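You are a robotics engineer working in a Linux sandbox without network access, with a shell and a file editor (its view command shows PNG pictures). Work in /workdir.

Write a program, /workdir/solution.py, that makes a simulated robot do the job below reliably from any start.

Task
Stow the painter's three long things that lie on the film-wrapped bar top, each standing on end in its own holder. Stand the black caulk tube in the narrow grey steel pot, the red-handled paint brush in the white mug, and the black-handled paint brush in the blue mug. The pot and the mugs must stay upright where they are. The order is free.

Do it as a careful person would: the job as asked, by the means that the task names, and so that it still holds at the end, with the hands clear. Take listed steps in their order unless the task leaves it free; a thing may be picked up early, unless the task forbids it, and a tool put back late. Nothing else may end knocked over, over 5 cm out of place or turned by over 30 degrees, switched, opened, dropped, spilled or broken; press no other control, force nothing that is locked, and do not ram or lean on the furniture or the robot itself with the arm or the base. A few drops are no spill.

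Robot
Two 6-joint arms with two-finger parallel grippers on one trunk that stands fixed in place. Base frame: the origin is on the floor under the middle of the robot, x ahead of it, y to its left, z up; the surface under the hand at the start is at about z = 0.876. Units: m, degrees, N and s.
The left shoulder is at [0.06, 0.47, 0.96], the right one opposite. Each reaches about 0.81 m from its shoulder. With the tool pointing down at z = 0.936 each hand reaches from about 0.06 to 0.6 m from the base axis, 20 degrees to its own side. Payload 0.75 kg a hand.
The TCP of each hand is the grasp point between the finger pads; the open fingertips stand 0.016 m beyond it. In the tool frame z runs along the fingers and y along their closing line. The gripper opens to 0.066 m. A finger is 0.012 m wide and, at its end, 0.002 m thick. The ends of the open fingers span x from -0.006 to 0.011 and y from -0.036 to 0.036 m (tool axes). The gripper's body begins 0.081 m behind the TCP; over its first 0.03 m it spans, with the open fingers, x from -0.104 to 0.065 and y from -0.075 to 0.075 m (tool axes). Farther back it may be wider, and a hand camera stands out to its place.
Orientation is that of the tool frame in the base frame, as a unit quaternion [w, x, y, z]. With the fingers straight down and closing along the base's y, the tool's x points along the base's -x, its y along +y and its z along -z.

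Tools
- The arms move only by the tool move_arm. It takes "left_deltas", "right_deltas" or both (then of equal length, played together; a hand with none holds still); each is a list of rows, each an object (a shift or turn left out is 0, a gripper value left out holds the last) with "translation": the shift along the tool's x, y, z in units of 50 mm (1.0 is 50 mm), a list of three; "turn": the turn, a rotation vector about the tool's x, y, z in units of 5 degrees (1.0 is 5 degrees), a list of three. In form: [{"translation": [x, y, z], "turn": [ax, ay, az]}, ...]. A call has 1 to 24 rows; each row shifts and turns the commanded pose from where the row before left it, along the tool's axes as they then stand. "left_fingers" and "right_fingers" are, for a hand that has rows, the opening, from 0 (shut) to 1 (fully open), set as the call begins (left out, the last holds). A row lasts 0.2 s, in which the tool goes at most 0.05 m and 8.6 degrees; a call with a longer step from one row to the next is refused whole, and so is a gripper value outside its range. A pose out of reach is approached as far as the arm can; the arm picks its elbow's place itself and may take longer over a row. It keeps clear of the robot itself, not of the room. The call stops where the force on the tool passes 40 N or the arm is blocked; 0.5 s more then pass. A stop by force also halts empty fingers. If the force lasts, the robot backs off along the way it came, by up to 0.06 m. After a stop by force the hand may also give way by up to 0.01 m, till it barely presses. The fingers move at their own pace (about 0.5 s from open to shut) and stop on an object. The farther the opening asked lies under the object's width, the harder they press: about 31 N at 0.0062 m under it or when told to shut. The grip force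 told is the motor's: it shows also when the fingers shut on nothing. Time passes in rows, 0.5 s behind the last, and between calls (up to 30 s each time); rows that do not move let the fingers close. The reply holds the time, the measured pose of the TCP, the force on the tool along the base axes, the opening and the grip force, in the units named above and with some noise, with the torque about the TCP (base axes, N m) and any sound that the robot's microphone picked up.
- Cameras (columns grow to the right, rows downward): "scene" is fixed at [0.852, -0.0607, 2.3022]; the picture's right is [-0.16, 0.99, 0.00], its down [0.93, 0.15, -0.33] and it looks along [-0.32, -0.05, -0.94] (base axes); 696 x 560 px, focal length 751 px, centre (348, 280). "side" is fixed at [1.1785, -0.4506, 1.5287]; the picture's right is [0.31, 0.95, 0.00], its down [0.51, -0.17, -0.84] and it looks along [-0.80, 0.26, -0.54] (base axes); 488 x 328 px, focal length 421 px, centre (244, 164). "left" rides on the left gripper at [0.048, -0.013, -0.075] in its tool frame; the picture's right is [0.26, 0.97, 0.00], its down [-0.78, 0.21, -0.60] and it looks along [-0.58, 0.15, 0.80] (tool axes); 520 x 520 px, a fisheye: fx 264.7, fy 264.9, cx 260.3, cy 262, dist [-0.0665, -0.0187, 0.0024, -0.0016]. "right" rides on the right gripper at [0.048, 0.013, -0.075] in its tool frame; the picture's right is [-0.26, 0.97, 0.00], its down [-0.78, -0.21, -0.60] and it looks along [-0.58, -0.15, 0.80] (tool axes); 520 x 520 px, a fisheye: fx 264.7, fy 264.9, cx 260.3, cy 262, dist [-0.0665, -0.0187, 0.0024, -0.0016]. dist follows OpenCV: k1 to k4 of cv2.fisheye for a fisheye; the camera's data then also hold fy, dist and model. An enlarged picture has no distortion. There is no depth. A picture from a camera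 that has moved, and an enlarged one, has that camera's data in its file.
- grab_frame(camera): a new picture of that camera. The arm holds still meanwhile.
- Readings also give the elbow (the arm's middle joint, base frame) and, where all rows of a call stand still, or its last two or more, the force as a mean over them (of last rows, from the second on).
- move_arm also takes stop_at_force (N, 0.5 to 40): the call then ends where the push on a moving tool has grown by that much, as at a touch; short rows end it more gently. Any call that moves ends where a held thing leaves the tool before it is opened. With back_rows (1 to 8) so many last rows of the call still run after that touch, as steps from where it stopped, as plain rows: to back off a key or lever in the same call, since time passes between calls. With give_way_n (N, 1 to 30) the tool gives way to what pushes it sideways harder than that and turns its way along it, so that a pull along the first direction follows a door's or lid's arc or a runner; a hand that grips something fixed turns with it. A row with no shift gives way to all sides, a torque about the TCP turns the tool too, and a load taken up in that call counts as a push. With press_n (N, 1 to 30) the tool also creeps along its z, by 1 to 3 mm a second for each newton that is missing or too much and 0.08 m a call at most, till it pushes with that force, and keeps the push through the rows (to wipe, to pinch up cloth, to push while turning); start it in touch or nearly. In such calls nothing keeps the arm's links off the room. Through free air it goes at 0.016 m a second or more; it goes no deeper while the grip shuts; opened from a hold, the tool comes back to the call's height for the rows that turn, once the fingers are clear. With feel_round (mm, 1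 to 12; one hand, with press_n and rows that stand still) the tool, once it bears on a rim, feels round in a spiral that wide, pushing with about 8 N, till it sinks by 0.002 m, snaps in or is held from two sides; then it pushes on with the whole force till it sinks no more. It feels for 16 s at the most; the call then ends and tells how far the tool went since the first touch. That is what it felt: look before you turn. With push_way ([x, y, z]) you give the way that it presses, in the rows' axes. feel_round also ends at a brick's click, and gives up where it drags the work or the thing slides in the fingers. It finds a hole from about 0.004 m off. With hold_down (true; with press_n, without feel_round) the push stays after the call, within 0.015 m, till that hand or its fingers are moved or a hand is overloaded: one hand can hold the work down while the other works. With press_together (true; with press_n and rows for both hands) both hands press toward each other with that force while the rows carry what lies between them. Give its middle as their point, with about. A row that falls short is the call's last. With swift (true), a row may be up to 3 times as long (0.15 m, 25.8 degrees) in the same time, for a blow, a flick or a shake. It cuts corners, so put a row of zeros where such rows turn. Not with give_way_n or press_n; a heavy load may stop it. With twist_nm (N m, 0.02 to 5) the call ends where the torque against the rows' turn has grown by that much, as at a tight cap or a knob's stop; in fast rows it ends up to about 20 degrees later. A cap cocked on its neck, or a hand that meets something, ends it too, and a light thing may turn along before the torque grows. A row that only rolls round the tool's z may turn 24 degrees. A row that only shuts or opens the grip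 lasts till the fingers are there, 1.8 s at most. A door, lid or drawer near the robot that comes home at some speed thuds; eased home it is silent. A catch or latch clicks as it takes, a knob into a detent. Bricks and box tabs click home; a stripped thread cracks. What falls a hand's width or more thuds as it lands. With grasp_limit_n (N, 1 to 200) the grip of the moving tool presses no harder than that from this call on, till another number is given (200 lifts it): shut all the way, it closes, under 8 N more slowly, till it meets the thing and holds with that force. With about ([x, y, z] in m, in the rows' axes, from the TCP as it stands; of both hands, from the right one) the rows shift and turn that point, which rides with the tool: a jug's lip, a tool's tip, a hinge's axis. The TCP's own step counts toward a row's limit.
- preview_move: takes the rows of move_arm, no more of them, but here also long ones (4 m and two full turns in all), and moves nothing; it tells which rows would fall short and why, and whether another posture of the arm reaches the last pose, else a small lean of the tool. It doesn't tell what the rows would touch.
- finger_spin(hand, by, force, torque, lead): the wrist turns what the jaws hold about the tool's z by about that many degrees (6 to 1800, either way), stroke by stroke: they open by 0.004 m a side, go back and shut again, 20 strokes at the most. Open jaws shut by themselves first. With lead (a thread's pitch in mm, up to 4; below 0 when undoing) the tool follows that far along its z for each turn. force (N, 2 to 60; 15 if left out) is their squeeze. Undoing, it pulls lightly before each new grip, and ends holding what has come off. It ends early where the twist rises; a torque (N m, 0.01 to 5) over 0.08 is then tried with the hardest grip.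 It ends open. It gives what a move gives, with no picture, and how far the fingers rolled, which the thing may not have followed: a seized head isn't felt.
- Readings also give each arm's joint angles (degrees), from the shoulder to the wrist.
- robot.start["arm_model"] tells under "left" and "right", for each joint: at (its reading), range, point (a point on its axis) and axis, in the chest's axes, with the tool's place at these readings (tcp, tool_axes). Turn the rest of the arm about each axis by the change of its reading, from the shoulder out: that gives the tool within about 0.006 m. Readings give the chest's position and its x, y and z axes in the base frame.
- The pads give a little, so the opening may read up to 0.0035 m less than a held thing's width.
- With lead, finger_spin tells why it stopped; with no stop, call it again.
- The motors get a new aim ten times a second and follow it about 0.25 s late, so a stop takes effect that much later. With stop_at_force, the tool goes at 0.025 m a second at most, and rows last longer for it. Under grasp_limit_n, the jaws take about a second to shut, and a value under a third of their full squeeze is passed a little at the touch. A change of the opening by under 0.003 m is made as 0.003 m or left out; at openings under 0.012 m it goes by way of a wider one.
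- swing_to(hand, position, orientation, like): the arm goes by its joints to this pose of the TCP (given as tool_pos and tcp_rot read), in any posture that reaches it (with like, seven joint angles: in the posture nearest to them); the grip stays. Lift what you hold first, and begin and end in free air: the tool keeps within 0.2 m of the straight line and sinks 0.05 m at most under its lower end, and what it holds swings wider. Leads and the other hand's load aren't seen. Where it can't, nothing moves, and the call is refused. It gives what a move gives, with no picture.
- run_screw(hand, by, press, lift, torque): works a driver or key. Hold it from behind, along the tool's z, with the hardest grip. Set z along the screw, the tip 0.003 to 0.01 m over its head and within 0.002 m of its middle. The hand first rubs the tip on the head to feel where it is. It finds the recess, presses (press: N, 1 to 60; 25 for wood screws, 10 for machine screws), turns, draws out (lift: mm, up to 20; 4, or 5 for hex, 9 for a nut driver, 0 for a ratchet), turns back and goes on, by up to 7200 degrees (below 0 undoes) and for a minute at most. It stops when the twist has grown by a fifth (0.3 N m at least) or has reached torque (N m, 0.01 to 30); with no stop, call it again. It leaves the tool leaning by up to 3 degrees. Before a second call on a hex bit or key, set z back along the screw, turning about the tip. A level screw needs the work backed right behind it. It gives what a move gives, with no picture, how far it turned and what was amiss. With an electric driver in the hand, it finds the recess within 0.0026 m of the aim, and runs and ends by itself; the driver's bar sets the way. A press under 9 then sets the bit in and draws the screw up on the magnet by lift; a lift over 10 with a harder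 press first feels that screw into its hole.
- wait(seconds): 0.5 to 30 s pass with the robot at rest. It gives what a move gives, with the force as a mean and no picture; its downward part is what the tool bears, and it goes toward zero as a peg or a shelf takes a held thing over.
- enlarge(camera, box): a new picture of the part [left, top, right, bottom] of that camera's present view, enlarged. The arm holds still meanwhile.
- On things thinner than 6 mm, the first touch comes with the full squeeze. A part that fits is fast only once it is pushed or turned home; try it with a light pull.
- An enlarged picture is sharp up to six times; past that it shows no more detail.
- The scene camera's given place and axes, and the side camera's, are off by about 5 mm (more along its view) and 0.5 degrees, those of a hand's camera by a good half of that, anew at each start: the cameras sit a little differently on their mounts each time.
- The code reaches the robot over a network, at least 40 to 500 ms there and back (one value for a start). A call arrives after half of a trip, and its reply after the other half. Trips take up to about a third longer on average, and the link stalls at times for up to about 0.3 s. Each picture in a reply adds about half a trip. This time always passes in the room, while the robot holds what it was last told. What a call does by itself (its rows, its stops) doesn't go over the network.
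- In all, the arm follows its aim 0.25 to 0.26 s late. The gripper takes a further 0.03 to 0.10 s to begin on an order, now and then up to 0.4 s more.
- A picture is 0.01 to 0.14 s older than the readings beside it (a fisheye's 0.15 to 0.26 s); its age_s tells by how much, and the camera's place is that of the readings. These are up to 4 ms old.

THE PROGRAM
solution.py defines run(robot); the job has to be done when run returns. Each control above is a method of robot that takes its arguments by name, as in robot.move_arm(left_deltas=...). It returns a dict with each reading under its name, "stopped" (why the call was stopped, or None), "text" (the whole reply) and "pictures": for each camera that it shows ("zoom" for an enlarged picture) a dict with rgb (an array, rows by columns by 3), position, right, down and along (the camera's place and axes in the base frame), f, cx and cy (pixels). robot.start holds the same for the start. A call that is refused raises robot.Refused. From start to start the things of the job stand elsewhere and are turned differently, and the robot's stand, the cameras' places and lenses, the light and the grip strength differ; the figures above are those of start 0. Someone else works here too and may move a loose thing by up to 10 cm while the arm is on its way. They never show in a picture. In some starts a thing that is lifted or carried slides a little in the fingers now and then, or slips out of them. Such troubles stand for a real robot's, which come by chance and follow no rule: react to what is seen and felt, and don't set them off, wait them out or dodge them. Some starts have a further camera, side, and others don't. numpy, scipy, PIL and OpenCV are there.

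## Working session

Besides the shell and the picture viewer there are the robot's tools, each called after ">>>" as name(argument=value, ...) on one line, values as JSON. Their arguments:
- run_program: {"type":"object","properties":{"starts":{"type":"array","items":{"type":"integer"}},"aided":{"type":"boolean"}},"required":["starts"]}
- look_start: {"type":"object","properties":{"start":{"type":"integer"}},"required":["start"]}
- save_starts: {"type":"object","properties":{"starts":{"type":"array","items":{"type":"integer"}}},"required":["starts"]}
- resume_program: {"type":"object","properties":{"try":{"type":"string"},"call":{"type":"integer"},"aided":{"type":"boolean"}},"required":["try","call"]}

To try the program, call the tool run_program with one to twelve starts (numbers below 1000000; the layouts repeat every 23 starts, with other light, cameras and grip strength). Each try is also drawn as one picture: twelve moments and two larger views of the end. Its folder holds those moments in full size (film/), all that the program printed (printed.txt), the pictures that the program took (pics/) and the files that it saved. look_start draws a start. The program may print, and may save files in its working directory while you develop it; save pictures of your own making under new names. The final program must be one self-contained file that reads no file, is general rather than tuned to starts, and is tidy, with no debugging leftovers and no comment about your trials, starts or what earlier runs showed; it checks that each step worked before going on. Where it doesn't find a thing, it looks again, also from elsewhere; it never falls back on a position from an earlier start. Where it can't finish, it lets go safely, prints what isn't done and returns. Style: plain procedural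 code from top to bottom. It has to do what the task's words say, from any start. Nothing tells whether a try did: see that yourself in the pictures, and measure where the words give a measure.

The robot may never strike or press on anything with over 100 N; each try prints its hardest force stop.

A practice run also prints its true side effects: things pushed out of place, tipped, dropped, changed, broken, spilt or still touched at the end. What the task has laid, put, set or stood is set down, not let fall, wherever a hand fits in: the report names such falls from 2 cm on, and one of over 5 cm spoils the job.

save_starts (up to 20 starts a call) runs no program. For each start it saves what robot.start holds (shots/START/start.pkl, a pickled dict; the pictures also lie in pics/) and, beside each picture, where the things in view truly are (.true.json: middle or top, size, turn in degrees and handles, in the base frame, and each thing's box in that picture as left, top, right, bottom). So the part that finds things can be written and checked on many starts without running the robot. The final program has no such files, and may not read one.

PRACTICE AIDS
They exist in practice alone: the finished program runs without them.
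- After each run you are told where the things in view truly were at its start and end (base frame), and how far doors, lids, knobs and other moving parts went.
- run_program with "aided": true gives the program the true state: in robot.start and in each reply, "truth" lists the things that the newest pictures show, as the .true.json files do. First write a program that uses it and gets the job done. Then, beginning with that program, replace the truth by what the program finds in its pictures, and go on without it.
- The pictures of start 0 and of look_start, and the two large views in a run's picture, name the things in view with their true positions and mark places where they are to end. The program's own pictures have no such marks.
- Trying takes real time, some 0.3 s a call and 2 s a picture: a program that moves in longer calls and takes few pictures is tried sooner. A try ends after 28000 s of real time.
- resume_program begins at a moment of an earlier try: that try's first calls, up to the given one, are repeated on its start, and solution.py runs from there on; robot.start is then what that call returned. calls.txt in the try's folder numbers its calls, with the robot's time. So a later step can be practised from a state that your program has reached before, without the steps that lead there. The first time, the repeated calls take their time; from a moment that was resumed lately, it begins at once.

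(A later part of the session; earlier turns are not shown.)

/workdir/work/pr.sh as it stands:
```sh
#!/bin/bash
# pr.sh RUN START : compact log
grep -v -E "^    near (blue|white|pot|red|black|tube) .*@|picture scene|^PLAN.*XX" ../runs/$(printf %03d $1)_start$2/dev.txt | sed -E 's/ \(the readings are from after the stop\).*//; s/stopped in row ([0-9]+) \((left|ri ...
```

```bash
cd /workdir/work; sed -n 900,1399p main.py
```

```text
        raise Setback('the %s hand did not get where it should' % hand)


def creep(job, hand, goal, tolerance, tip=np.zeros(3), way=-1):
    """Go down (or up) to goal in short steps, keeping the tip, a point in the tool frame, plumb with its goal.

    Returns how far short it ends. It stops at a bump or a touch from below, and where the hand does not follow.
    """
    trail, idle, touch = 0, 0, False
    for _ in range(50):
        tool = tool_pose(job, hand)
        miss = place(goal, tip) - place(tool, tip)
        aside, short = np.linalg.norm(miss[:2]), way * miss[2]
        if aside < tolerance and short < 0.002 + min(trail, 0.03) / 5 or touch or trail > 0.06 or idle > 11:
            break
        step = np.clip(short + 0.002, 0, 4 * tolerance) * (aside < 1.5 * tolerance)
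        move(job, hand, shift(way * (step - short) * EZ) @ goal, 0.25)
        gone = way * (tool_pose(job, hand) - tool)[2, 3]
        trail, idle = max(trail + step - gone, 0), 0 if step else idle + 1
        touch = bumped(job, hand) or way < 0 and job.now[hand + '_force'][2] > TOUCH and gone < 0.002 + step / 2
    return short


def ease(job, hand, limit):
    """Raise the aim till the hand presses down with no more than limit, but not so far that it lifts."""
    height = tool_pose(job, hand)[2, 3]
    for _ in range(6):
        force = job.now[hand + '_force'][2]
        if force < limit or tool_pose(job, hand)[2, 3] > height + 0.001:
            break
        move(job, hand, shift(max((force - limit) / 2500, 0.003) * EZ) @ tool_pose(job, hand), 0.25)


def set_fingers(job, hand, opening):
    for _ in range(3):
        job.now = job.robot.move_arm(**{hand + '_deltas': [STILL] * 4, hand + '_fingers': opening})
        if not job.now['stopped']:
            break


def let_go(job, hand):
    """Open the fingers and draw them straight back, as far as the arm's joints allow."""
    job.held = None
    set_fingers(job, hand, 1)
    goals = np.array([tool_pose(job, hand) @ shift(-back * EZ) for back in np.linspace(BACK_OFF, 0.05, 7)])
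    settle(job, hand, goals[np.argmax(slack(inverse(hand, goals)).min(-1).clip(max=0))], 0.008, pace=0.4)


def park(job, hand):
    """Bring an empty hand back over the robot's own platform, out of the cameras' way."""
    if tool_pose(job, hand)[2, 3] < TOP + 0.07:
        let_go(job, hand)
    elif job.now[hand + '_width'] < 0.06:
        set_fingers(job, hand, 1)
    goal = frame(spin(EZ, SIDE[hand]) @ np.diag([-1, 1, -1]), (0.14, -0.2 * SIDE[hand], 1.1))
    if np.linalg.norm(difference(tool_pose(job, hand), goal)[0]) > 0.03:
        travel(job, hand, goal)


# ---------------------------------------------------------------- looking

def grab(job, camera):
    return prepare(job.robot.grab_frame(camera=camera)['pictures'][camera], job.gains.get(camera, 1))


def without_gripper(job, hand, view):
    finger = FINGER + job.now[hand + '_width'] / 2 * EY
    for corners in (finger, finger * [1, -1, 1], RAIL):
        view = hiding(view, place(tool_pose(job, hand), corners), 3)
    return view


def colour_gains(job, camera):
    """The gains that take out a camera's colour cast, judged at the start by the grey gripper or the bar's wood."""
    view = prepare(job.robot.start['pictures'][camera])
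    if camera in SIDE:
        rgb = view['rgb'][without_gripper(job, camera, view)['clear'] < view['clear']]
        colour, tint = rgb[rgb.mean(-1) < np.percentile(rgb.mean(-1), 60)].mean(0), GRIPPER_TINT
    else:
        bar = np.array([[[x, y, TOP] for x in np.arange(0.35, 0.62, 0.01) for y in np.arange(-0.3, 0.35, 0.01)]])
        colour, tint = np.median(sample(view['rgb'].astype(np.float32), project(view, bar))[0], 0), WOOD_TINT
    return tint * (colour.mean() / colour)


def hand_view(job, hand):
    """A picture from the hand's camera, less what the gripper itself covers."""
    return without_gripper(job, hand, grab(job, hand))


def close_view(job, hand, view, point, radius):
    """An enlarged part of the hand camera's view: what lies within radius of point."""
    half = radius * view['f'] / np.linalg.norm(point - view['position'])
    middle = np.clip(project(view, point), half, len(view['rgb']) - half)
    box = np.concatenate([middle - half, middle + half]).astype(int).tolist()
    picture = job.robot.enlarge(camera=hand, box=box)['pictures']['zoom']
    return without_gripper(job, hand, prepare(picture, job.gains[hand]))


def fixed_view(job, camera):
    """A picture from a fixed camera, less what the arms cover."""
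    view = grab(job, camera)
    if camera == 'scene':
        view['position'] = view['position'] + job.offset
    cube = np.array(list(itertools.product((-0.8, 0.8), repeat=3)))
    for a, b, radius in links(job, 'left') + links(job, 'right'):
        view = hiding(view, np.vstack([a + radius * cube, b + radius * cube]))
    return view


def search_near(view, kind, pose, half, leeway):
    """Look for a thing within half of where it was."""
    if kind in BORE:
        return find_upright(view, kind, [key_point(kind, pose)], half, leeway)
    if upright(pose):
        steps = np.linspace(-half, half, int(half / 0.005) + 1)
        guesses = [shift([x, y, z]) @ pose for x in steps for y in steps for z in (-leeway, 0, leeway)]
        return best_fit([view], kind, guesses, (0.01, 0.01, leeway, 4 * leeway, 4 * leeway, 0))
    angles = np.arctan2(pose[1, 2], pose[0, 2]) + np.radians(np.arange(-12, 13, 4))
    return find_lying(view, kind, key_point(kind, pose), (half, half), angles, leeway)


def search_bar(view, kind, standing=False):
    """Look for a thing anywhere on the bar."""
    if kind in BORE or standing:
        centres = [np.array([x, y, level(kind, True)])
                   for x in np.arange(0.3, 0.8, 0.14) for y in np.arange(-0.63, 0.64, 0.14)]
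        return find_upright(view, kind, centres, 0.07, 0.003)
    centre = np.array([0.52, 0, level(kind, False)])
    return find_lying(view, kind, centre, (0.28, 0.68), np.radians(np.arange(0, 360, 4)), 0.003)


def at_home(job, kind, pose):
    """Whether a thing at pose is upright and in or over its holder."""
    return (HOME.get(kind) in job.poses and upright(pose)
            and np.hypot(*(pose - job.poses[HOME[kind]])[:2, 3]) < RADIUS[HOME[kind]] + 0.015)


def taken(job, kind, pose):
    """Whether this is a holder at a place where another one is known to stand."""
    return kind in BORE and any(np.hypot(*(pose - job.poses[other])[:2, 3]) < 0.06
                                for other in set(BORE) - job.missing)


def survey(job, view, kinds=KINDS):
    """Bring the places of these things up to date, and note which are missing. Tells whether one has moved."""
    def note(kind, pose):
        job.poses[kind] = with_handle(view, kind, pose) if kind in ('blue', 'white') else pose
        job.missing.discard(kind)
        job.ground += [point[:2] for point in place(pose, np.outer([0, 0.21 * (kind in HOME)], EZ))]
        return hiding_thing(view, kind, pose)

    before = dict(job.poses)
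    kinds = [kind for kind in KINDS if kind in kinds and kind != job.held
             and not any(kind in (thing, HOME[thing]) for thing in job.stowed)]
    for kind in set(KINDS) - set(kinds) - job.missing:
        view = hiding_thing(view, kind, job.poses[kind])
    for kind in kinds:
        if kind not in job.missing and trace(view, kind, before[kind], 0.002)['usable'].mean() > 0.65:
            rise = level(kind, upright(before[kind])) - key_point(kind, before[kind])[2]
            score, pose = search_near(view, kind, shift(rise * EZ) @ before[kind], 0.02, 0.003)
            if score > SURE:
                view = note(kind, pose)
            else:
                job.missing.add(kind)
    for kind, standing in [(kind, False) for kind in kinds] + [('tube', True)]:
        if kind in kinds and kind in job.missing:
            score, pose = search_bar(view, kind, standing)
            if score > SURE and not at_home(job, kind, pose) and not taken(job, kind, pose):
                view = note(kind, pose)
    if 'broom' not in job.poses:
        score, pose = find_broom(view)
        if score > SURE:
            job.poses['broom'] = pose
    return any(np.linalg.norm((before[kind] - job.poses[kind])[:3, 3]) > 0.02 for kind in before)


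def find_things(job):
    """Survey the bar with both arms out of the way, and look from elsewhere for whatever is missing."""
    for hand in SIDE:
        park(job, hand)
    view = fixed_view(job, 'scene')
    for kind in list(job.stowed):
        if search_bar(view, kind)[0] > SURE + 0.08:
            job.stowed.remove(kind)
            job.missing |= {kind, HOME[kind]}
    survey(job, view)
    for kind in HOME:
        if kind in job.missing and kind in job.poses and upright(job.poses[kind]):
            look_into(job, kind)
    if job.missing and 'side' in job.robot.start['pictures']:
        survey(job, fixed_view(job, 'side'), job.missing)
    for hand, aside in itertools.product(SIDE, (0.12, 0.32)):
        if job.missing:
            outward = turn(np.radians(-50) * EY) @ frame(np.diag([1, -1, -1]))
            travel(job, hand, shift([0.4, -aside * SIDE[hand], 1.2]) @ outward)
            survey(job, hand_view(job, hand), job.missing)
            park(job, hand)


def find_again(job, hand, kind, spots):
    """Look for a thing about where it was, from one tool pose after the other. Returns the picture and its pose."""
    for spot in spots:
        settle(job, hand, spot, 0.006)
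        view = hand_view(job, hand)
        rest = hiding_thing(view, job.held, held_pose(job, hand)) if job.held else view
        score, pose = search_near(rest, kind, job.poses[kind], 0.06, 0.012)
        if score > 0.35:
            return view, pose
    job.missing.add(kind)
    survey(job, rest, [kind])
    raise Setback('the %s is not where it was' % NAME[kind])


def correct_scene(job, kind, pose):
    """The hand's camera has found a thing at pose: shift the scene camera's findings part of the way toward it."""
    job.errors[kind] = job.offset + (key_point(kind, pose) - key_point(kind, job.poses[kind])) * [1, 1, 0]
    change = np.clip(sum(job.errors.values()) / (len(job.errors) + 1), -0.015, 0.015) - job.offset
    job.offset = job.offset + change
    job.poses = {other: shift(change) @ job.poses[other] for other in job.poses}


def see_held(job, hand, view):
    """Measure the grip as it is now: the thing may have slid or swung. Returns the match, 0 if it was not seen."""
    kind, tool = job.held, tool_pose(job, hand)
    if kind == 'tube':
        swung = np.array([inv(grip_for(kind, tilt)) for tilt in np.radians(np.arange(-25, 41))])
        slid = (swung[:, None] @ shift(np.outer(np.arange(-0.06, 0.03, 0.0007), EZ))).reshape(-1, 4, 4)
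        rings = [find_ring(view, tool @ shift(depth * EZ) @ slid) for depth in (-0.01, 0, 0.01, 0.02)]
        nearest = min((pose for _, pose in rings), key=lambda pose: np.linalg.norm((pose - held_pose(job, hand))[:, 3]))
        close = close_view(job, hand, view, nearest[:3, 3], 0.07)
        feet = [find_foot(close, pose) for score, pose in rings if score > 0.4]
        guesses = [pose for score, pose in feet if score > 0.4]
        if not guesses:
            return 0
        freedom = (0.003, 0.003, 0.003, 0.02, 0.02, 0)
        score, pose = best_fit([view, close], kind, guesses, freedom, FINE[1:] * 2, edge_match)
    else:
        guesses = [tool @ inv(grip_for(kind, tilt)) @ shift(slid * EZ) for tilt in np.radians(np.arange(-25, 36, 5))
                   for slid in np.arange(-0.03, 0.035, 0.01)]
        score, pose = best_fit([view], kind, guesses, (0.004, 0.003, 0.008, 0.03, 0.08, 0.05), judge=edge_match)
        if score < 0.45:
            return 0
    job.poses[kind], job.grip = pose, inv(pose) @ tool
    return score


def in_place(view, kind, pose, stretch, tolerance):
    """Whether the edges along this stretch of a thing lie where the pose puts them."""
    edge = trace(view, kind, pose, 0.004)
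    part = (edge['points'][:, 2] > stretch[0]) & (edge['points'][:, 2] < stretch[1]) & (edge['strength'] > 0.5)
    return part.sum() > 4 and np.median(np.abs(edge['offset'] / edge['scale'])[part]) < tolerance


def sighted(job, hand):
    """Where the hand's camera should now see the holder that it sighted last.

    A holder seems to lean by as much as the hand's attitude is off its reading, and so seems to drift as it moves.
    """
    pose, wrist = job.sight
    return shift(np.cross(wrist_point(job, hand) - wrist, np.cross(EZ, pose[:3, 2]))) @ pose


def holder_view(job, hand, view, pose):
    """An enlarged picture of the held thing's holder at pose: all of it, and less what that thing covers."""
    holder = HOME[job.held]
    close = close_view(job, hand, view, key_point(holder, pose) - 0.015 * EZ, RADIUS[holder] + 0.03)
    return close, hiding_thing(close, job.held, held_pose(job, hand))


def see_standing(job, hand, kind, pose):
    """Look whether a thing stands in its holder, which is about at pose. If so, note it as stowed."""
    holder, view = HOME[kind], hand_view(job, hand)
    _, pose = search_near(hiding_thing(view, kind, job.poses[kind]), holder, pose, 0.025, 0.012)
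    score, thing = find_standing(view, kind, pose, unit(view['position'] - pose[:3, 3]) @ pose[:3, :3])
    seat = inv(pose) @ thing
    if score > 0.4 and seat[2, 3] < 0.025 and seat[2, 2] > np.cos(np.radians(40)):
        job.poses[kind] = shift(job.poses[holder][:3, 3]) @ seat
        job.missing -= {kind, holder}
        job.stowed.append(kind)


def look_into(job, kind):
    """Look with a hand's camera, from up to two sides, whether a thing that went missing stands in its holder."""
    holder, grip = job.poses[HOME[kind]], grip_for(kind, np.radians(15))
    job.poses[kind] = shift(holder[:3, 3]) @ seat_for(kind, 0, 0)
    spots = np.array([job.poses[kind] @ turn(a * EZ) @ grip @ shift(-0.13 * EZ)
                      for a in np.radians(np.arange(0, 360, 10))])
    for _ in range(2):
        costs = {hand: hazard(job, hand, inverse(hand, spots), obstacles(job, hand))[0] for hand in SIDE}
        hand = min(SIDE, key=lambda hand: costs[hand].min())
        if kind in job.missing and costs[hand].min() < 3:
            spot = spots[costs[hand].argmin()]
            travel(job, hand, spot)
            see_standing(job, hand, kind, holder)
            park(job, hand)
            spots = spots[spots[:, :3, 2] @ spot[:3, 2] < 0.7]


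# ---------------------------------------------------------------- the steps

def tip_over(job, hand, kind):
    """Roll a brush that stands on its edge so far that it falls flat when the fingers open."""
    tool = tool_pose(job, hand)
    below = tool[:3, 3] * [1, 1, 0] + TOP * EZ
    goals = np.array([shift(0.008 * EZ) @ turn(roll * job.poses[kind][:3, 2], below) @ tool for roll in (-0.6, 0.6)])
    costs = hazard(job, hand, inverse(hand, goals), obstacles(job, hand, [kind]))[0]
    move(job, hand, goals[costs.argmin()], 0.5)
    let_go(job, hand)


def pick(job, hand, kind, grip, face):
    """Take a thing from the bar."""
    spot = approach(hand, facing(kind, job.poses[kind], face), grip, LOOK)
    travel(job, hand, spot)
    if survey(job, fixed_view(job, 'scene')):
        raise Setback('something on the bar was moved')
    pose = facing(kind, find_again(job, hand, kind, [spot])[1], face)
    for distance in (0.07, 0.05) if upright(pose) else (0.06, 0.032):
        settle(job, hand, approach(hand, pose, grip, distance), 0.003)
        view = hand_view(job, hand)
        _, seen = search_near(view, kind, pose, 0.015, 0.012)
        if edge_match(view, kind, seen) < 0.3 or np.linalg.norm(key_point(kind, seen) - key_point(kind, pose)) > 0.014:
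            raise Setback('the %s is not where it was' % NAME[kind])
        pose = facing(kind, seen, face)
    correct_scene(job, kind, pose)
    if slack(inverse(hand, pose @ grip)).min() < -0.07:
        raise Setback('the %s hand does not reach the %s' % (hand, NAME[kind]))
    if upright(pose):
        short = [settle(job, hand, approach(hand, pose, grip, distance), 0.003, 0.3) for distance in (0.025, 0)][-1]
    else:
        # A flat brush needs the fingertips right down on the film.
        deeper = 0.008 * (kind != 'tube')
        short = creep(job, hand, shift(-deeper * EZ) @ pose @ grip, 0.002) - deeper
        ease(job, hand, 10)
    if short > 0.01:
        raise Setback('the fingers do not get round the %s' % NAME[kind])
    set_fingers(job, hand, 0)
    width = job.now[hand + '_width']
    if kind != 'tube' and 0.008 < width < 0.018:
        tip_over(job, hand, kind)
        raise Setback('the %s stood on its edge' % NAME[kind])
    half = RADIUS[kind] if kind == 'tube' else np.interp(grip[2, 3], HANDLE[:, 2], HANDLE[:, 1])
    if abs(width - 2 * half + 0.001) > 0.007:
        raise Setback('the fingers missed the %s' % NAME[kind])
    job.held, job.grip = kind, grip


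def release(job, hand):
    """Ease the push on a thing that has been set down, and let go of it."""
    job.poses[job.held] = held_pose(job, hand)
    ease(job, hand, 3)
    let_go(job, hand)


def set_down(job, hand, tool):
    """Lower the held thing onto the bar, with the hand plumb with this pose and turned like it, and let go."""
    creep(job, hand, shift((TOP - tool[2, 3]) * EZ) @ tool, 0.003)
    job.missing.add(job.held)
    release(job, hand)


def carry(job, hand):
    """Bring the held thing upright over its holder, and sight that holder. Returns the seat."""
    kind, holder, tool, grip = job.held, HOME[job.held], tool_pose(job, hand), job.grip
    if lift(job, hand) and kind == 'tube':
        match = see_held(job, hand, hand_view(job, hand))
        if job.grip[0, 3] > SHALLOW:
            set_down(job, hand, tool)
            raise Setback('the %s slid toward the fingertips' % NAME[kind])
        # Against the shiny film the tube's foot is easily mistaken, so only a good match is planned with.
        if match < 0.42:
            job.grip = grip
    grip, job.poses[kind] = job.grip, held_pose(job, hand)
    survey(job, fixed_view(job, 'scene'))
    cost, seat, over = best_seat(job, hand, kind, grip)
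    if not np.isfinite(cost):
        raise Setback('the %s hand does not reach the %s' % (hand, NAME[holder]))
    travel(job, hand, over)
    if not see_held(job, hand, hand_view(job, hand)):
        raise Setback('the %s is not seen where the fingers should hold it' % NAME[kind])
    slid, swung = map(np.linalg.norm, difference(grip, job.grip))
    if slid > 0.012 or swung > np.radians(6):
        raise Setback('the %s moved in the fingers' % NAME[kind])
    if survey(job, fixed_view(job, 'scene')):
        raise Setback('something on the bar was moved')
    asides = (0, -0.025) if kind == 'tube' else (0, 0.03, 0.06)
    view, pose = find_again(job, hand, holder, [over @ shift(aside * SIDE[hand] * EY) for aside in asides])
    error = (key_point(holder, pose) - key_point(holder, job.poses[holder])) * [1, 1, 0]
    if np.linalg.norm(error) > 0.01:
        settle(job, hand, shift(error) @ over, 0.005)
        view = hand_view(job, hand)
    score, pose = search_near(holder_view(job, hand, view, pose)[1], holder, pose, 0.015, 0.012)
    if score < 0.45:
        raise Setback('the %s is not seen clearly' % NAME[holder])
    job.sight = pose, wrist_point(job, hand)
    return seat


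def insert(job, hand, seat):
    """Lower the held thing into its holder till it stands on the bottom, or take it out again."""
    def goal_for(gap):
        pose = sighted(job, hand)
        height = place(inv(pose) @ tool_pose(job, hand), tip)[2] - FLOOR[holder]
        return shift((depth + gap - height) * EZ) @ pose @ shift(height * EZ) @ seat @ job.grip

    kind, holder, tip = job.held, HOME[job.held], inv(job.grip)[:3, 3]
    depth = LENGTH[holder] - FLOOR[holder]
    # The arm sags as it sets off toward the holder, so it makes that up on the way, while still beside the rim.
    d, w = difference(tool_pose(job, hand), goal_for(HOVER))
    settle(job, hand, tool_pose(job, hand) @ shift(0.45 * d) @ turn(0.45 * w), 0.005, pace=0.25)
    for gap, tolerance in STAGES[kind]:
        if creep(job, hand, goal_for(gap), tolerance, tip) > 0.01 or bumped(job, hand):
            break
        view, pose = hand_view(job, hand), sighted(job, hand)
        close, rest = holder_view(job, hand, view, pose)
        guesses = [pose] + [shift(0.009 * way) @ pose for way in CIRCLE[::2] if gap > 0]
        score, pose = best_fit([rest], holder, guesses, (0.004, 0.004, 0.002, 0.005, 0.005, 0), (0.008, 0.005) + FINE)
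        steady = in_place(view, kind, held_pose(job, hand), (GRIP_AT[kind] - 0.02, 0.2), 0.7 * tolerance)
        if kind == 'tube' and gap > 0:
            steady &= in_place(close, kind, held_pose(job, hand), (-0.001, 0.011), tolerance + 0.0003)
        if score > 0.3 and steady:
            job.sight = pose, wrist_point(job, hand)
        elif gap > 0 or score < 0.2 and gap > -0.04:
            break
    else:
        # Aim well beyond the floor, so that it is the touch that ends the way down.
        if creep(job, hand, goal_for(-depth - 0.035), 0.003, tip) - 0.035 < 0.013:
            return
    creep(job, hand, goal_for(HOVER), 0.003, tip, way=1)
    raise Setback('the %s did not go into the %s' % (NAME[kind], NAME[holder]))


def stand(job, hand):
    """Stand the held thing in its holder, and check that it stays there."""
    kind = job.held
    seat = carry(job, hand)
    try:
        insert(job, hand, seat)
        release(job, hand)
    except Setback:
        if job.held:
            raise
        let_go(job, hand)
    job.missing.add(kind)
    see_standing(job, hand, kind, sighted(job, hand))
    if kind in job.missing:
        raise Setback('the %s is not seen standing in the %s' % (NAME[kind], NAME[HOME[kind]]))


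def lay_down(job, hand):
    """Lay the held thing on a free part of the bar, if possible where it can be taken to its holder from."""
    kind, options = job.held, []
    for spot in free_spots(job, hand, kind):
        cost = pick_cost(job, hand, kind, spot, job.grip)
        if np.isfinite(cost):
            options.append((cost, spot))
    options = sorted(options, key=lambda option: option[0])[:40]
    options = [(cost + min(best_grip(job, kind, spot)[0], 99), spot) for cost, spot in options]
    for _, spot in sorted(options, key=lambda option: option[0])[:4]:
        try:
            travel(job, hand, raised(hand, spot @ job.grip, 0.05))
            settle(job, hand, shift(0.025 * EZ) @ spot @ job.grip, 0.004)
            break
        except Setback:
            if not job.held:
                raise
    set_down(job, hand, tool_pose(job, hand))


def run(robot):
    job = SimpleNamespace(robot=robot, now=robot.start, poses={}, missing=set(KINDS), ground=[], errors={},
                          offset=np.zeros(3), tried={kind: [] for kind in HOME}, held=None, grip=None, sight=None,
                          stowed=[])
    job.gains = {camera: colour_gains(job, camera) for camera in ('scene', *SIDE)}
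    patience = 0
    for count in range(STEPS + 10):
        try:
            if job.held and patience > 0 and count < STEPS:
                patience -= 1
                stand(job, hand)
            elif job.held:
                lay_down(job, hand)
            else:
                find_things(job)
                left = [kind for kind in HOME if kind not in job.stowed and len(job.tried[kind]) < PICKS
                        and not job.missing & {kind, HOME[kind]}]
                if not left or count >= STEPS:
                    break
                kind = min(left, key=lambda kind: len(job.tried[kind]) // 2)
                cost, hand, grip, face = best_grip(job, kind, job.poses[kind])
                job.tried[kind].append((hand, grip))
                patience = STANDS if cost < DETOUR else 0
                if not np.isfinite(cost):
                    raise Setback('neither hand can get at the %s' % NAME[kind])
                pick(job, hand, kind, grip, face)
        except (Setback, robot.Refused) as setback:
            print('Setback: %s.' % setback)
    for kind in HOME:
        done = 'Done' if kind in job.stowed else 'NOT done'
        print('%s: the %s in the %s.' % (done, NAME[kind], NAME[HOME[kind]]))
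```

```bash
cd /workdir/work; for s in 214 117 217; do echo == $s; ./pr.sh 38 $s | grep -E "SIGHT|CREEP|Setback|held|in_place|STAND" | cut -c1-220; done; python3 u2.py v 38:107 | head -80
```

```text
== 214
    CREEP short -1.6 Fz 6 z 908.0
    ring 0.77    ring 0.85    ring 0.92    ring 0.88    foot 0.54    foot 0.55    foot 0.54    foot 0.52    held tube 0.38 0.37/0.38 tcp in thing [-1.2,-1.8,119.4] tilt -
    ring 0.63    ring 0.69    ring 0.69    ring 0.75    foot 0.82    foot 0.83    foot 0.82    foot 0.78    held tube 0.57 0.48/0.57 tcp in thing [-1.6,-2.4,118.9] tilt 0
    CREEP short 0.6 Fz 2 z 1106.5
    in_place (0.09799999999999999, 0.2) True n 18 median 0.38 mm
    SIGHT 0.45 holder [661.,-334.,962.] ax[0.08,-0.036,0.996] moved [9.6,-0.1,0.3] foot in holder [-9.8,0.8,126.1] ax [0.,-0.004,1.]
    in_place (-0.001, 0.011) True n 16 median 0.82 mm
    CREEP short -1.4 Fz 2 z 1090.3
    in_place (0.09799999999999999, 0.2) True n 18 median 0.38 mm
    SIGHT 0.43 holder [661.,-334.,964.] ax[0.079,-0.035,0.996] moved [-1.2,0.2,1.9] foot in holder [1.1,-0.6,107.9] ax [-0.,-0.006,1.]
    in_place (-0.001, 0.011) True n 13 median 0.50 mm
    CREEP short 21.5 Fz 12 z 1089.1
    CREEP short 23.7 Fz -14 z 1098.4
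Setback: the caulk tube did not go into the steel pot.
    ring 0.50    ring 0.54    ring 0.54    ring 0.52    foot 0.77    foot 0.76    foot 0.76    foot 0.73    held tube 0.58 0.40/0.58 tcp in thing [-1.1,-2.1,118.8] tilt 1
    CREEP short 5.0 Fz -1 z 1113.8
    in_place (0.09799999999999999, 0.2) True n 19 median 0.36 mm
    SIGHT 0.53 holder [662.,-335.,964.] ax[0.065,-0.037,0.997] moved [9.,0.3,1.2] foot in holder [-8.3,-1.4,130.6] ax [0.,0.003,1.]
    in_place (-0.001, 0.011) True n 15 median 0.82 mm
    CREEP short 2.5 Fz 2 z 1097.3
    in_place (0.09799999999999999, 0.2) True n 19 median 0.36 mm
    SIGHT 0.52 holder [663.,-334.,967.] ax[0.062,-0.037,0.997] moved [-0.2,1.5,2.6] foot in holder [-0.1,-2.4,111.5] ax [-0.007,0.,1.]
    in_place (-0.001, 0.011) True n 13 median 0.68 mm
    CREEP short -0.8 Fz 2 z 1070.1
    in_place (0.09799999999999999, 0.2) True n 19 median 0.30 mm
    SIGHT 0.35 holder [662.,-336.,968.] ax[0.063,-0.036,0.997] moved [-2.1,-0.8,0.9] foot in holder [2.1,1.5,83.4] ax [-0.006,-0.002,1.]
    CREEP short -1.9 Fz 2 z 1034.8
    in_place (0.09799999999999999, 0.2) True n 18 median 0.25 mm
    SIGHT 0.32 holder [665.,-335.,971.] ax[0.063,-0.036,0.997] moved [0.2,2.1,2.2] foot in holder [-0.1,-2.8,45.9] ax [-0.002,-0.003,1.]
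    CREEP short 41.2 Fz 12 z 999.4
    STAND tube thing 0.68 foot [-2.7,9.7,16.6] lean 2
== 117
    CREEP short 0.8 Fz 5 z 904.2
    ring 0.87    ring 0.98    ring 1.00    ring 0.88    foot 0.44    foot 0.45    foot 0.42    foot 0.50    held tube 0.39 0.11/0.39 tcp in thing [2.2,-1.4,110.5] tilt 10
    ring 0.48    ring 0.54    ring 0.58    ring 0.48    foot 0.86    foot 0.85    foot 0.84    foot 0.83    held tube 0.61 0.41/0.61 tcp in thing [0.8,-2.9,117.8] tilt 11
    CREEP short 1.4 Fz -2 z 1122.0
    in_place (0.09799999999999999, 0.2) True n 20 median 0.23 mm
    SIGHT 0.70 holder [668.,-402.,974.] ax[0.016,-0.009,1.] moved [3.3,0.4,0.6] foot in holder [-5.,-0.9,130.1] ax [-0.001,-0.005,1.]
    in_place (-0.001, 0.011) True n 14 median 0.54 mm
    CREEP short 0.6 Fz 1 z 1104.4
    in_place (0.09799999999999999, 0.2) True n 19 median 0.25 mm
    SIGHT 0.66 holder [668.,-402.,974.] ax[0.017,-0.002,1.] moved [-0.2,0.7,0.3] foot in holder [-0.1,-1.3,112.2] ax [-0.001,-0.013,1.]
    in_place (-0.001, 0.011) True n 16 median 0.68 mm
    CREEP short 16.7 Fz 14 z 1093.9
    CREEP short 28.2 Fz -6 z 1103.9
Setback: the caulk tube did not go into the steel pot.
    ring 0.54    ring 0.58    ring 0.62    ring 0.58    foot 0.88    foot 0.86    foot 0.86    foot 0.84    held tube 0.61 0.49/0.61 tcp in thing [1.1,-2.4,117.7] tilt 13
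    CREEP short 0.2 Fz 1 z 1122.5
    in_place (0.09799999999999999, 0.2) True n 18 median 0.11 mm
    SIGHT 0.71 holder [667.,-401.,975.] ax[0.024,-0.007,1.] moved [0.9,2.2,-0.4] foot in holder [-0.5,-3.,129.8] ax [-0.001,-0.001,1.]
    in_place (-0.001, 0.011) True n 14 median 0.40 mm
    CREEP short -1.0 Fz 1 z 1103.7
    in_place (0.09799999999999999, 0.2) True n 18 median 0.13 mm
    SIGHT 0.64 holder [667.,-401.,975.] ax[0.023,-0.002,1.] moved [-0.2,0.4,0.3] foot in holder [0.7,-0.8,110.8] ax [-0.002,-0.002,1.]
    in_place (-0.001, 0.011) True n 15 median 0.50 mm
    CREEP short -3.6 Fz 2 z 1074.3
    in_place (0.09799999999999999, 0.2) True n 18 median 0.18 mm
    SIGHT 0.56 holder [666.,-401.,976.] ax[0.024,0.,1.] moved [-1.6,-0.5,0.9] foot in holder [1.,-0.,80.4] ax [0.,-0.003,1.]
    CREEP short -2.5 Fz 0 z 1041.4
    in_place (0.09799999999999999, 0.2) True n 18 median 0.14 mm
    SIGHT 0.48 holder [668.,-402.,977.] ax[0.022,0.004,1.] moved [1.4,-0.5,0.5] foot in holder [-0.3,0.7,47.] ax [-0.002,-0.006,1.]
    CREEP short 36.4 Fz 14 z 999.8
    STAND tube thing 0.79 foot [-2.2,-2.2,-0.3] lean 3
== 217
Setback: the caulk tube is not where it was.
    CREEP short 0.2 Fz 5 z 905.9
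    ring 0.85    ring 1.00    ring 0.96    ring 0.88    foot 0.48    foot 0.47    foot 0.45    foot 0.43    held tube 0.42 0.39/0.42 tcp in thing [2.1,-1.1,120.3] tilt 5.
    ring 0.56    ring 0.65    ring 0.63    ring 0.69    foot 0.95    foot 0.94    foot 0.91    foot 0.84    held tube 0.69 0.58/0.69 tcp in thing [0.1,-2.3,119.5] tilt 6.
    CREEP short 2.2 Fz -2 z 1139.2
    in_place (0.09799999999999999, 0.2) False n 20 median 1.82 mm
    SIGHT 0.64 holder [647.,-340.,987.] ax[0.003,0.036,0.999] moved [-1.5,-3.,-0.1] foot in holder [0.9,3.,133.2] ax [0.003,-0.007,1.]
    in_place (-0.001, 0.011) True n 14 median 0.38 mm
    CREEP short 1.0 Fz -13 z 1145.1
Setback: the caulk tube did not go into the steel pot.
    ring 0.77    ring 0.88    ring 0.85    ring 0.71    foot 0.87    foot 0.85    foot 0.85    foot 0.85    held tube 0.65 0.55/0.65 tcp in thing [0.5,-2.3,127.8] tilt 7.
    CREEP short 0.7 Fz -3 z 1145.8
    in_place (0.09799999999999999, 0.2) True n 19 median 0.28 mm
    SIGHT 0.63 holder [647.,-340.,987.] ax[0.005,0.036,0.999] moved [-1.5,-2.9,0.5] foot in holder [2.,4.1,131.2] ax [-0.004,-0.009,1.]
    in_place (-0.001, 0.011) True n 15 median 0.64 mm
    CREEP short 7.4 Fz -2 z 1134.1
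    in_place (0.09799999999999999, 0.2) True n 19 median 0.28 mm
    SIGHT 0.62 holder [647.,-339.,988.] ax[0.002,0.039,0.999] moved [0.3,0.2,0.7] foot in holder [-0.9,-0.5,118.7] ax [0.006,0.,1.]
    in_place (-0.001, 0.011) True n 13 median 0.49 mm
    CREEP short 2.1 Fz 1 z 1102.4
    in_place (0.09799999999999999, 0.2) True n 19 median 0.12 mm
    SIGHT 0.57 holder [646.,-337.,989.] ax[0.002,0.044,0.999] moved [-1.2,1.5,1.6] foot in holder [0.6,-1.9,85.4] ax [0.003,-0.003,1.]
    CREEP short 0.0 Fz 2 z 1066.9
    in_place (0.09799999999999999, 0.2) True n 18 median 0.14 mm
    SIGHT 0.48 holder [648.,-334.,989.] ax[0.,0.049,0.999] moved [1.9,0.7,-0.2] foot in holder [-3.4,-0.6,50.] ax [0.005,-0.006,1.]
    CREEP short 37.1 Fz 13 z 1022.8
    STAND tube thing 0.55 foot [-2.1,-0.2,10.6] lean 6
38:107 [2, 1, 4, 1, 24, 1, 4, 1, 13, 4, 13] max aside [np.float64(1.2), 0, np.float64(2.8), 0, np.float64(3.4), 0, np.float64(3.0), 0, np.float64(3.5), np.float64(1.4), np.float64(5.3)]
  #24 cmd [  -3.4 -258.5  -11.7] got [  -6.1 -255.5   10.1] miss [ 2.7 -3. ] rot 4.1 F [2. 1. 1.] z 1051 [ 29.4  15.9  83.4 -80.8 101.3 -75.4]
  #25 cmd [  3.   -3.  -21.8] got [  2.9  -4.2 -21.9] miss [0.1 1.2] rot 0.3 F [-1. -2. -0.] z 1030 [ 29.1  18.9  84.  -82.  101.7 -75.9]

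  #30 cmd [14.2 16.6  0.2] got [11.2 13.1 -3.8] miss [3.1 3.4] rot 0.7 F [-17. -12.  -7.] z 1017 [ 29.9  22.5  79.4 -82.3 102.6 -77.4]

  #33 cmd [44.3 -2.1  3.9] got [43.9  0.2  3.5] miss [ 0.4 -2.4] rot 0.5 F [-21.  -9.  -8.] z 1020 [ 27.9  27.7  71.1 -85.2  97.2 -81.4]
  #34 cmd [54.6 -4.8 -0. ] got [54.1 -4.7 -1.1] miss [ 0.5 -0.1] rot 0.4 F [-24. -10.  -8.] z 1019 [ 25.1  33.3  62.6 -87.5  88.7 -84.5]
  #35 cmd [ 0.5 -0.1 -6.5] got [ 3.1  1.  -2.4] miss [-2.6 -1.1] rot 0.6 F [-8. -4. -2.] z 1017 [ 25.   33.6  62.5 -87.5  88.6 -83.3]
  #36 cmd [-2.6 -1.1 -4.1] got [-0.9 -1.2 -5.8] miss [-1.6  0.1] rot 0.3 F [4. 2. 1.] z 1011 [ 25.   33.7  63.6 -87.8  88.6 -82.5]

  #39 cmd [-6.4 -5.8 -0. ] got [ -6.2  -5.  -16.4] miss [-0.1 -0.7] rot 1.8 F [16.  9. -4.] z 994 [ 24.8  33.8  66.6 -87.9  88.6 -81.3]

  #42 cmd [-0.5  0.5 -4.8] got [ 0.5 -0.6 -8.7] miss [-1.   1.1] rot 0.7 F [24. 13. -4.] z 986 [ 24.8  33.5  69.2 -88.5  88.3 -78. ]
  #43 cmd [-1.   1.1 -4.8] got [ 0.3 -0.3 -0.4] miss [-1.3  1.4] rot 0.4 F [23. 10. -3.] z 985 [ 24.8  33.2  69.8 -88.5  88.3 -76.9]
  #44 cmd [-1.3  1.4  0. ] got [-0.4  0.8  0.1] miss [-0.9  0.7] rot 0.4 F [24.  9. -4.] z 986 [ 24.8  33.   70.  -88.4  88.3 -76.7]
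  #45 cmd [-0.9  0.7 -4.8] got [-0.2  0.2 -0.2] miss [-0.8  0.5] rot 0.5 F [24.  9. -1.] z 985 [ 24.9  32.9  70.1 -88.3  88.3 -76.5]
  #46 cmd [-0.8  0.5 -4.8] got [-0.7  1.1 -0.5] miss [-0.  -0.6] rot 0.8 F [ 3. -0. -5.] z 985 [ 25.   32.9  70.2 -88.1  88.5 -76.2]
  #47 cmd [-0.  -0.6 -4.8] got [-0.2 -0.  -0. ] miss [ 0.1 -0.6] rot 0.8 F [ 8.  3. -1.] z 985 [ 25.   32.9  70.2 -88.1  88.5 -76.1]
  #48 cmd [ 0.1 -0.6 -4.8] got [ 0.1  0.1 -0.2] miss [ 0.1 -0.7] rot 0.8 F [10.  6.  2.] z 985 [ 25.   32.9  70.2 -88.1  88.5 -76.1]
  #49 cmd [ 0.1 -0.7 -4.8] got [-0.3  0.  -0.1] miss [ 0.3 -0.7] rot 0.7 F [1. 2. 3.] z 985 [ 25.   32.9  70.3 -88.1  88.5 -76.2]
  #50 cmd [ 0.3 -0.7 -4.8] got [-0.  -0.1 -0.1] miss [ 0.3 -0.6] rot 0.4 F [-2. -0.  4.] z 984 [ 25.   32.9  70.3 -88.1  88.4 -76.4]
  #51 cmd [ 0.3 -0.6 -4.8] got [ 0.8 -0.7 -0.4] miss [-0.5  0.1] rot 0.6 F [-11.  -4.   4.] z 984 [ 25.   33.1  70.3 -88.6  88.4 -76.5]
  #52 cmd [-0.5  0.1 -4.8] got [ 0.2 -0.4 -0.3] miss [-0.6  0.5] rot 0.7 F [-8. -2.  8.] z 984 [ 25.   33.3  70.1 -88.7  88.6 -76.5]
  #53 cmd [-0.6  0.5 -4.8] got [-0.3 -0.4 -0.4] miss [-0.4  1. ] rot 0.5 F [ 2.  3. 11.] z 983 [ 24.9  33.3  70.1 -88.7  88.6 -76.4]
  #54 cmd [-0.4  1.  -4.8] got [ 0.1  0.  -0.2] miss [-0.5  1. ] rot 0.5 F [ 9.  6. 17.] z 983 [ 24.9  33.3  70.2 -88.7  88.6 -76.4]
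  #55 cmd [-0.5  1.  12. ] got [-1.8  1.8  0.7] miss [ 1.2 -0.8] rot 0.8 F [-11.  -4.   4.] z 984 [ 24.9  33.2  69.3 -87.6  88.4 -77.9]
  #56 cmd [ 1.2 -0.8 12. ] got [-1.   0.4  1. ] miss [ 2.3 -1.1] rot 1.6 F [-16.  -5.  -1.] z 985 [ 24.8  33.2  68.7 -86.7  88.4 -79. ]
  #57 cmd [ 2.3 -1.1 12. ] got [-1.1 -1.9  0.9] miss [3.4 0.7] rot 2.2 F [-16.  -7.  -6.] z 986 [ 24.7  33.2  68.5 -86.7  88.3 -80. ]
  #58 cmd [ 3.4  0.7 12. ] got [ 2.4 -1.1  4.2] miss [0.9 1.8] rot 1.3 F [-8. -4. -8.] z 990 [ 24.7  33.2  68.4 -87.8  88.4 -79.6]
  #59 cmd [ 0.9  1.8 12. ] got [1.6 1.8 2.4] miss [-0.7  0. ] rot 0.8 F [ -4.  -3. -12.] z 992 [ 24.9  33.2  68.1 -88.   88.4 -79.4]
  #60 cmd [-0.7  0.  12. ] got [1.3 0.5 7.1] miss [-2.  -0.5] rot 0.5 F [ -0.  -1. -13.] z 1000 [ 24.9  33.1  67.  -88.2  88.4 -80.3]
  #61 cmd [-2.  -0.5 12. ] got [-1.3  0.1 11.2] miss [-0.7 -0.6] rot 0.3 F [  3.   0. -13.] z 1011 [ 25.   32.2  66.4 -88.2  88.5 -81.6]
  #62 cmd [-0.7 -0.6 12. ] got [-1.   0.5 14.4] miss [ 0.3 -1.1] rot 0.3 F [15.  6. -7.] z 1025 [ 25.   31.7  64.5 -87.9  88.9 -83.5]
  #64 cmd [-106.3   -9.4   -1.3] got [-106.7  -10.5   10.6] miss [0.3 1.1] rot 2.2 F [12.  6. -1.] z 1036 [ 29.   16.8  84.8 -83.2 101.5 -76.1]
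  #65 cmd [  0.8   0.8 -12.7] got [-2.1  0.  -4.8] miss [2.9 0.8] rot 1.2 F [-12.  -8.  -6.] z 1031 [ 29.   17.4  84.9 -83.  101.9 -76.5]
  #66 cmd [ 2.9  0.8 -7.9] got [ 1.3  0.8 -7.9] miss [1.7 0. ] rot 0.3 F [-13.  -7.  -6.] z 1023 [ 29.   18.5  84.9 -83.  101.6 -76.9]

  #71 cmd [19.2 13.4  0. ] got [20.  13.7 -1.9] miss [-0.8 -0.3] rot 0.4 F [-18. -11.  -8.] z 1021 [ 29.1  22.9  78.  -83.  101.9 -79. ]

  #74 cmd [40.4  1.6  1.7] got [38.8  3.5  1.4] miss [ 1.6 -1.9] rot 0.4 F [-20.  -9.  -8.] z 1023 [ 27.7  27.1  71.3 -85.   96.5 -82.1]
  #75 cmd [51.   0.1 -0. ] got [51.   0.4 -0.2] miss [-0.  -0.2] rot 0.4 F [-23. -10.  -8.] z 1023 [ 25.6  33.6  61.4 -87.5  89.8 -85.9]
  #76 cmd [-0.  -0.2 -8. ] got [ 2.9  0.2 -5.4] miss [-2.9 -0.4] rot 0.6 F [5. 4. 2.] z 1017 [ 25.6  33.8  62.4 -87.9  89.5 -84. ]
  #77 cmd [-2.9 -0.4 -4.8] got [-2.  -0.7 -8.8] miss [-0.9  0.3] rot 0.7 F [10.  6.  1.] z 1009 [ 25.6  33.9  63.9 -87.9  89.1 -83.6]

  #80 cmd [-5.  -4.4 -0. ] got [ -4.6  -4.2 -16.2] miss [-0.4 -0.2] rot 2.0 F [10.  6. -6.] z 992 [ 25.4  33.9  66.9 -87.8  89.1 -81.8]

  #83 cmd [-0.7  0.9 -4.8] got [ 1.   0.5 -6.6] miss [-1.7  0.5] rot 0.1 F [26. 12. -5.] z 986 [ 25.4  33.7  68.6 -87.8  89.1 -78.5]
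  #84 cmd [-1.7  0.5 -4.8] got [-1.2 -0.  -0.6] miss [-0.5  0.5] rot 1.0 F [24. 12. -4.] z 985 [ 25.4  32.9  70.1 -87.9  88.9 -76.7]
  #85 cmd [-0.5  0.5 -4.8] got [-1.   0.3 -0.2] miss [0.5 0.2] rot 0.6 F [ 8.  3. -5.] z 985 [ 25.5  32.9  70.2 -87.9  89.  -77.1]
  #86 cmd [ 0.5  0.2 -4.8] got [-1.  -0.3 -0. ] miss [1.5 0.5] rot 0.2 F [-3. -2. -6.] z 985 [ 25.5  32.9  70.2 -87.9  89.  -77.5]
  #87 cmd [ 1.5  0.5 -4.8] got [ 0.4  0.3 -0.1] miss [1.1 0.2] rot 0.4 F [-8. -5. -5.] z 985 [ 25.5  32.9  70.2 -87.9  89.  -77.3]
  #88 cmd [ 1.1  0.2 -4.8] got [ 0.3  0.  -0.7] miss [0.8 0.2] rot 0.4 F [-18.  -8.  -3.] z 984 [ 25.5  33.   70.2 -87.9  89.  -77.2]
  #89 cmd [ 0.8  0.2 -4.8] got [ 1.4 -0.8 -0.5] miss [-0.6  1. ] rot 0.7 F [-20.  -9.  -0.] z 984 [ 25.5  33.4  70.  -88.5  89.  -77.4]
  #90 cmd [-0.6  1.  -4.8] got [-0.   0.2 -0. ] miss [-0.6  0.7] rot 0.5 F [-18.  -9.   0.] z 984 [ 25.5  33.5  69.5 -88.2  89.3 -77.6]
  #91 cmd [-0.6  0.7 -4.8] got [ 0.8  0.2 -0.1] miss [-1.4  0.6] rot 0.6 F [4. 4. 8.] z 983 [ 25.5  33.6  69.5 -88.2  89.3 -77.2]
  #92 cmd [-1.4  0.6 -4.8] got [-0.2  0.2 -0.3] miss [-1.3  0.4] rot 0.5 F [ 2.  2. 10.] z 983 [ 25.5  33.6  69.5 -88.1  89.2 -77.2]
  #93 cmd [-1.3  0.4 -4.8] got [ -2.5   3.7 -19.6] miss [ 1.3 -3.3] rot 1.6 F [3. 2. 1.] z 963 [ 25.5  34.5  70.5 -86.4  88.8 -76. ]
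  #94 cmd [ 1.3 -3.3 -0. ] got [ 0.4 -1.9 -3.5] miss [ 0.9 -1.3] rot 0.6 F [ 3.  3. -0.] z 960 [ 25.5  34.6  71.7 -87.3  88.8 -74.6]
  #95 cmd [ 0.9 -1.3  0. ] got [ 0.9 -0.7  0.2] miss [-0.  -0.7] rot 0.2 F [4. 4. 1.] z 960 [ 25.5  34.6  72.  -87.8  88.8 -74.1]

  #98 cmd [-0.  -0.7 -8. ] got [ 0.6 -0.3 -6. ] miss [-0.6 -0.3] rot 0.3 F [3. 2. 2.] z 954 [ 25.5  35.1  72.6 -88.1  88.7 -73.1]
  #99 cmd [-0.6 -0.3 -8. ] got [-1.  -1.  -8.4] miss [0.5 0.7] rot 0.4 F [1. 1. 1.] z 946 [ 25.5  35.4  73.7 -88.2  88.7 -71.6]
  #100 cmd [ 0.5  0.7 -8. ] got [ 0.1 -0.7 -9. ] miss [0.4 1.4] rot 0.4 F [-11.  -4.  -2.] z 937 [ 25.4  36.3  73.7 -88.   88.9 -71. ]
  #101 cmd [ 0.4  1.4 -4.8] got [ 0.7  0.4 -2.1] miss [-0.3  1. ] rot 0.3 F [-0.  0.  1.] z 935 [ 25.4  36.5  73.7 -87.8  88.9 -70.5]

  #104 cmd [ 2.8 -5.9  0. ] got [ 2.7 -4.6 -3.1] miss [ 0.1 -1.2] rot 0.4 F [4. 4. 0.] z 932 [ 24.7  36.7  73.8 -87.9  87.9 -70.3]
  #105 cmd [  0.1  -1.2 -12. ] got [ 0.6 -1.6 -9.2] miss [-0.5  0.4] rot 0.5 F [2. 3. 2.] z 922 [ 24.6  37.2  75.1 -88.4  87.8 -68. ]
  #106 cmd [ -0.5   0.4 -12. ] got [  0.4  -0.7 -11.6] miss [-0.9  1.1] rot 0.3 F [1. 2. 2.] z 911 [ 24.5  38.2  75.6 -88.5  87.7 -66.6]
  #107 cmd [ -0.9   1.1 -12. ] got [ -1.1  -0.2 -13.2] miss [0.2 1.3] rot 0.7 F [-6. -4.  0.] z 898 [ 24.5  39.6  75.7 -88.3  87.7 -66.2]
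  #108 cmd [  0.2   1.3 -12. ] got [  0.7   0.2 -11.4] miss [-0.5  1.1] rot 0.4 F [4. 2. 1.] z 886 [ 24.5  40.4  76.7 -88.5  87.7 -63.4]
  #109 cmd [ -0.5   1.1 -12. ] got [ 1.3 -1.  -0.5] miss [-1.8  2. ] rot 1.0 F [-4. -3.  8.] z 886 [ 24.6  40.8  76.7 -89.4  88.  -63.2]
  #110 cmd [ -1.8   2.  -12. ] got [ 1.5 -2.1 -0.8] miss [-3.3  4.2] rot 1.5 F [-11.  -7.  14.] z 885 [ 24.4  41.1  76.7 -89.8  88.2 -62.4]
  #111 cmd [-0.   0.   4.2] got [0.  0.  0.1] miss [-0. -0.] rot 0.1 F [-4. -5. 12.] z 885 [ 24.4  41.1  76.7 -89.8  88.2 -62.4]
  #112 cmd [0.  0.  3.6] got [ 0.  -0.1  0.1] miss [0.  0.1] rot 0.0 F [-5. -5. 10.] z 885 [ 24.4  41.1  76.7 -89.8  88.2 -62.4]
  #113 cmd [0. 0. 3.] got [-0.   0.1  0.1] miss [ 0.  -0.1] rot 0.1 F [-1. -2.  6.] z 885 [ 24.4  41.1  76.7 -89.7  88.2 -62.4]
  #114 cmd [0. 0. 3.] got [-0.1 -0.3  0.2] miss [0.1 0.3] rot 0.1 F [-9. -6.  5.] z 885 [ 24.4  41.   76.6 -89.7  88.2 -62.5]
  #115 cmd [0. 0. 3.] got [-0.4  0.3  0.1] miss [ 0.4 -0.3] rot 0.3 F [-8. -6.  3.] z 885 [ 24.3  41.   76.6 -89.6  88.2 -62.6]
  #116 cmd [ 0. -0.  3.] got [0.  0.  0.1] miss [ 0. -0.] rot 0.0 F [-1. -4.  2.] z 886 [ 24.3  41.   76.5 -89.4  88.2 -62.8]
```

```bash
cd /workdir/work; cp main.py main_v12.py; cp main.py ../solution.py; awk 'length>120' main.py | wc -l; python3 -m pyflakes main.py 2>&1 | head
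```

```text
0
python3.13: No module named pyflakes
```

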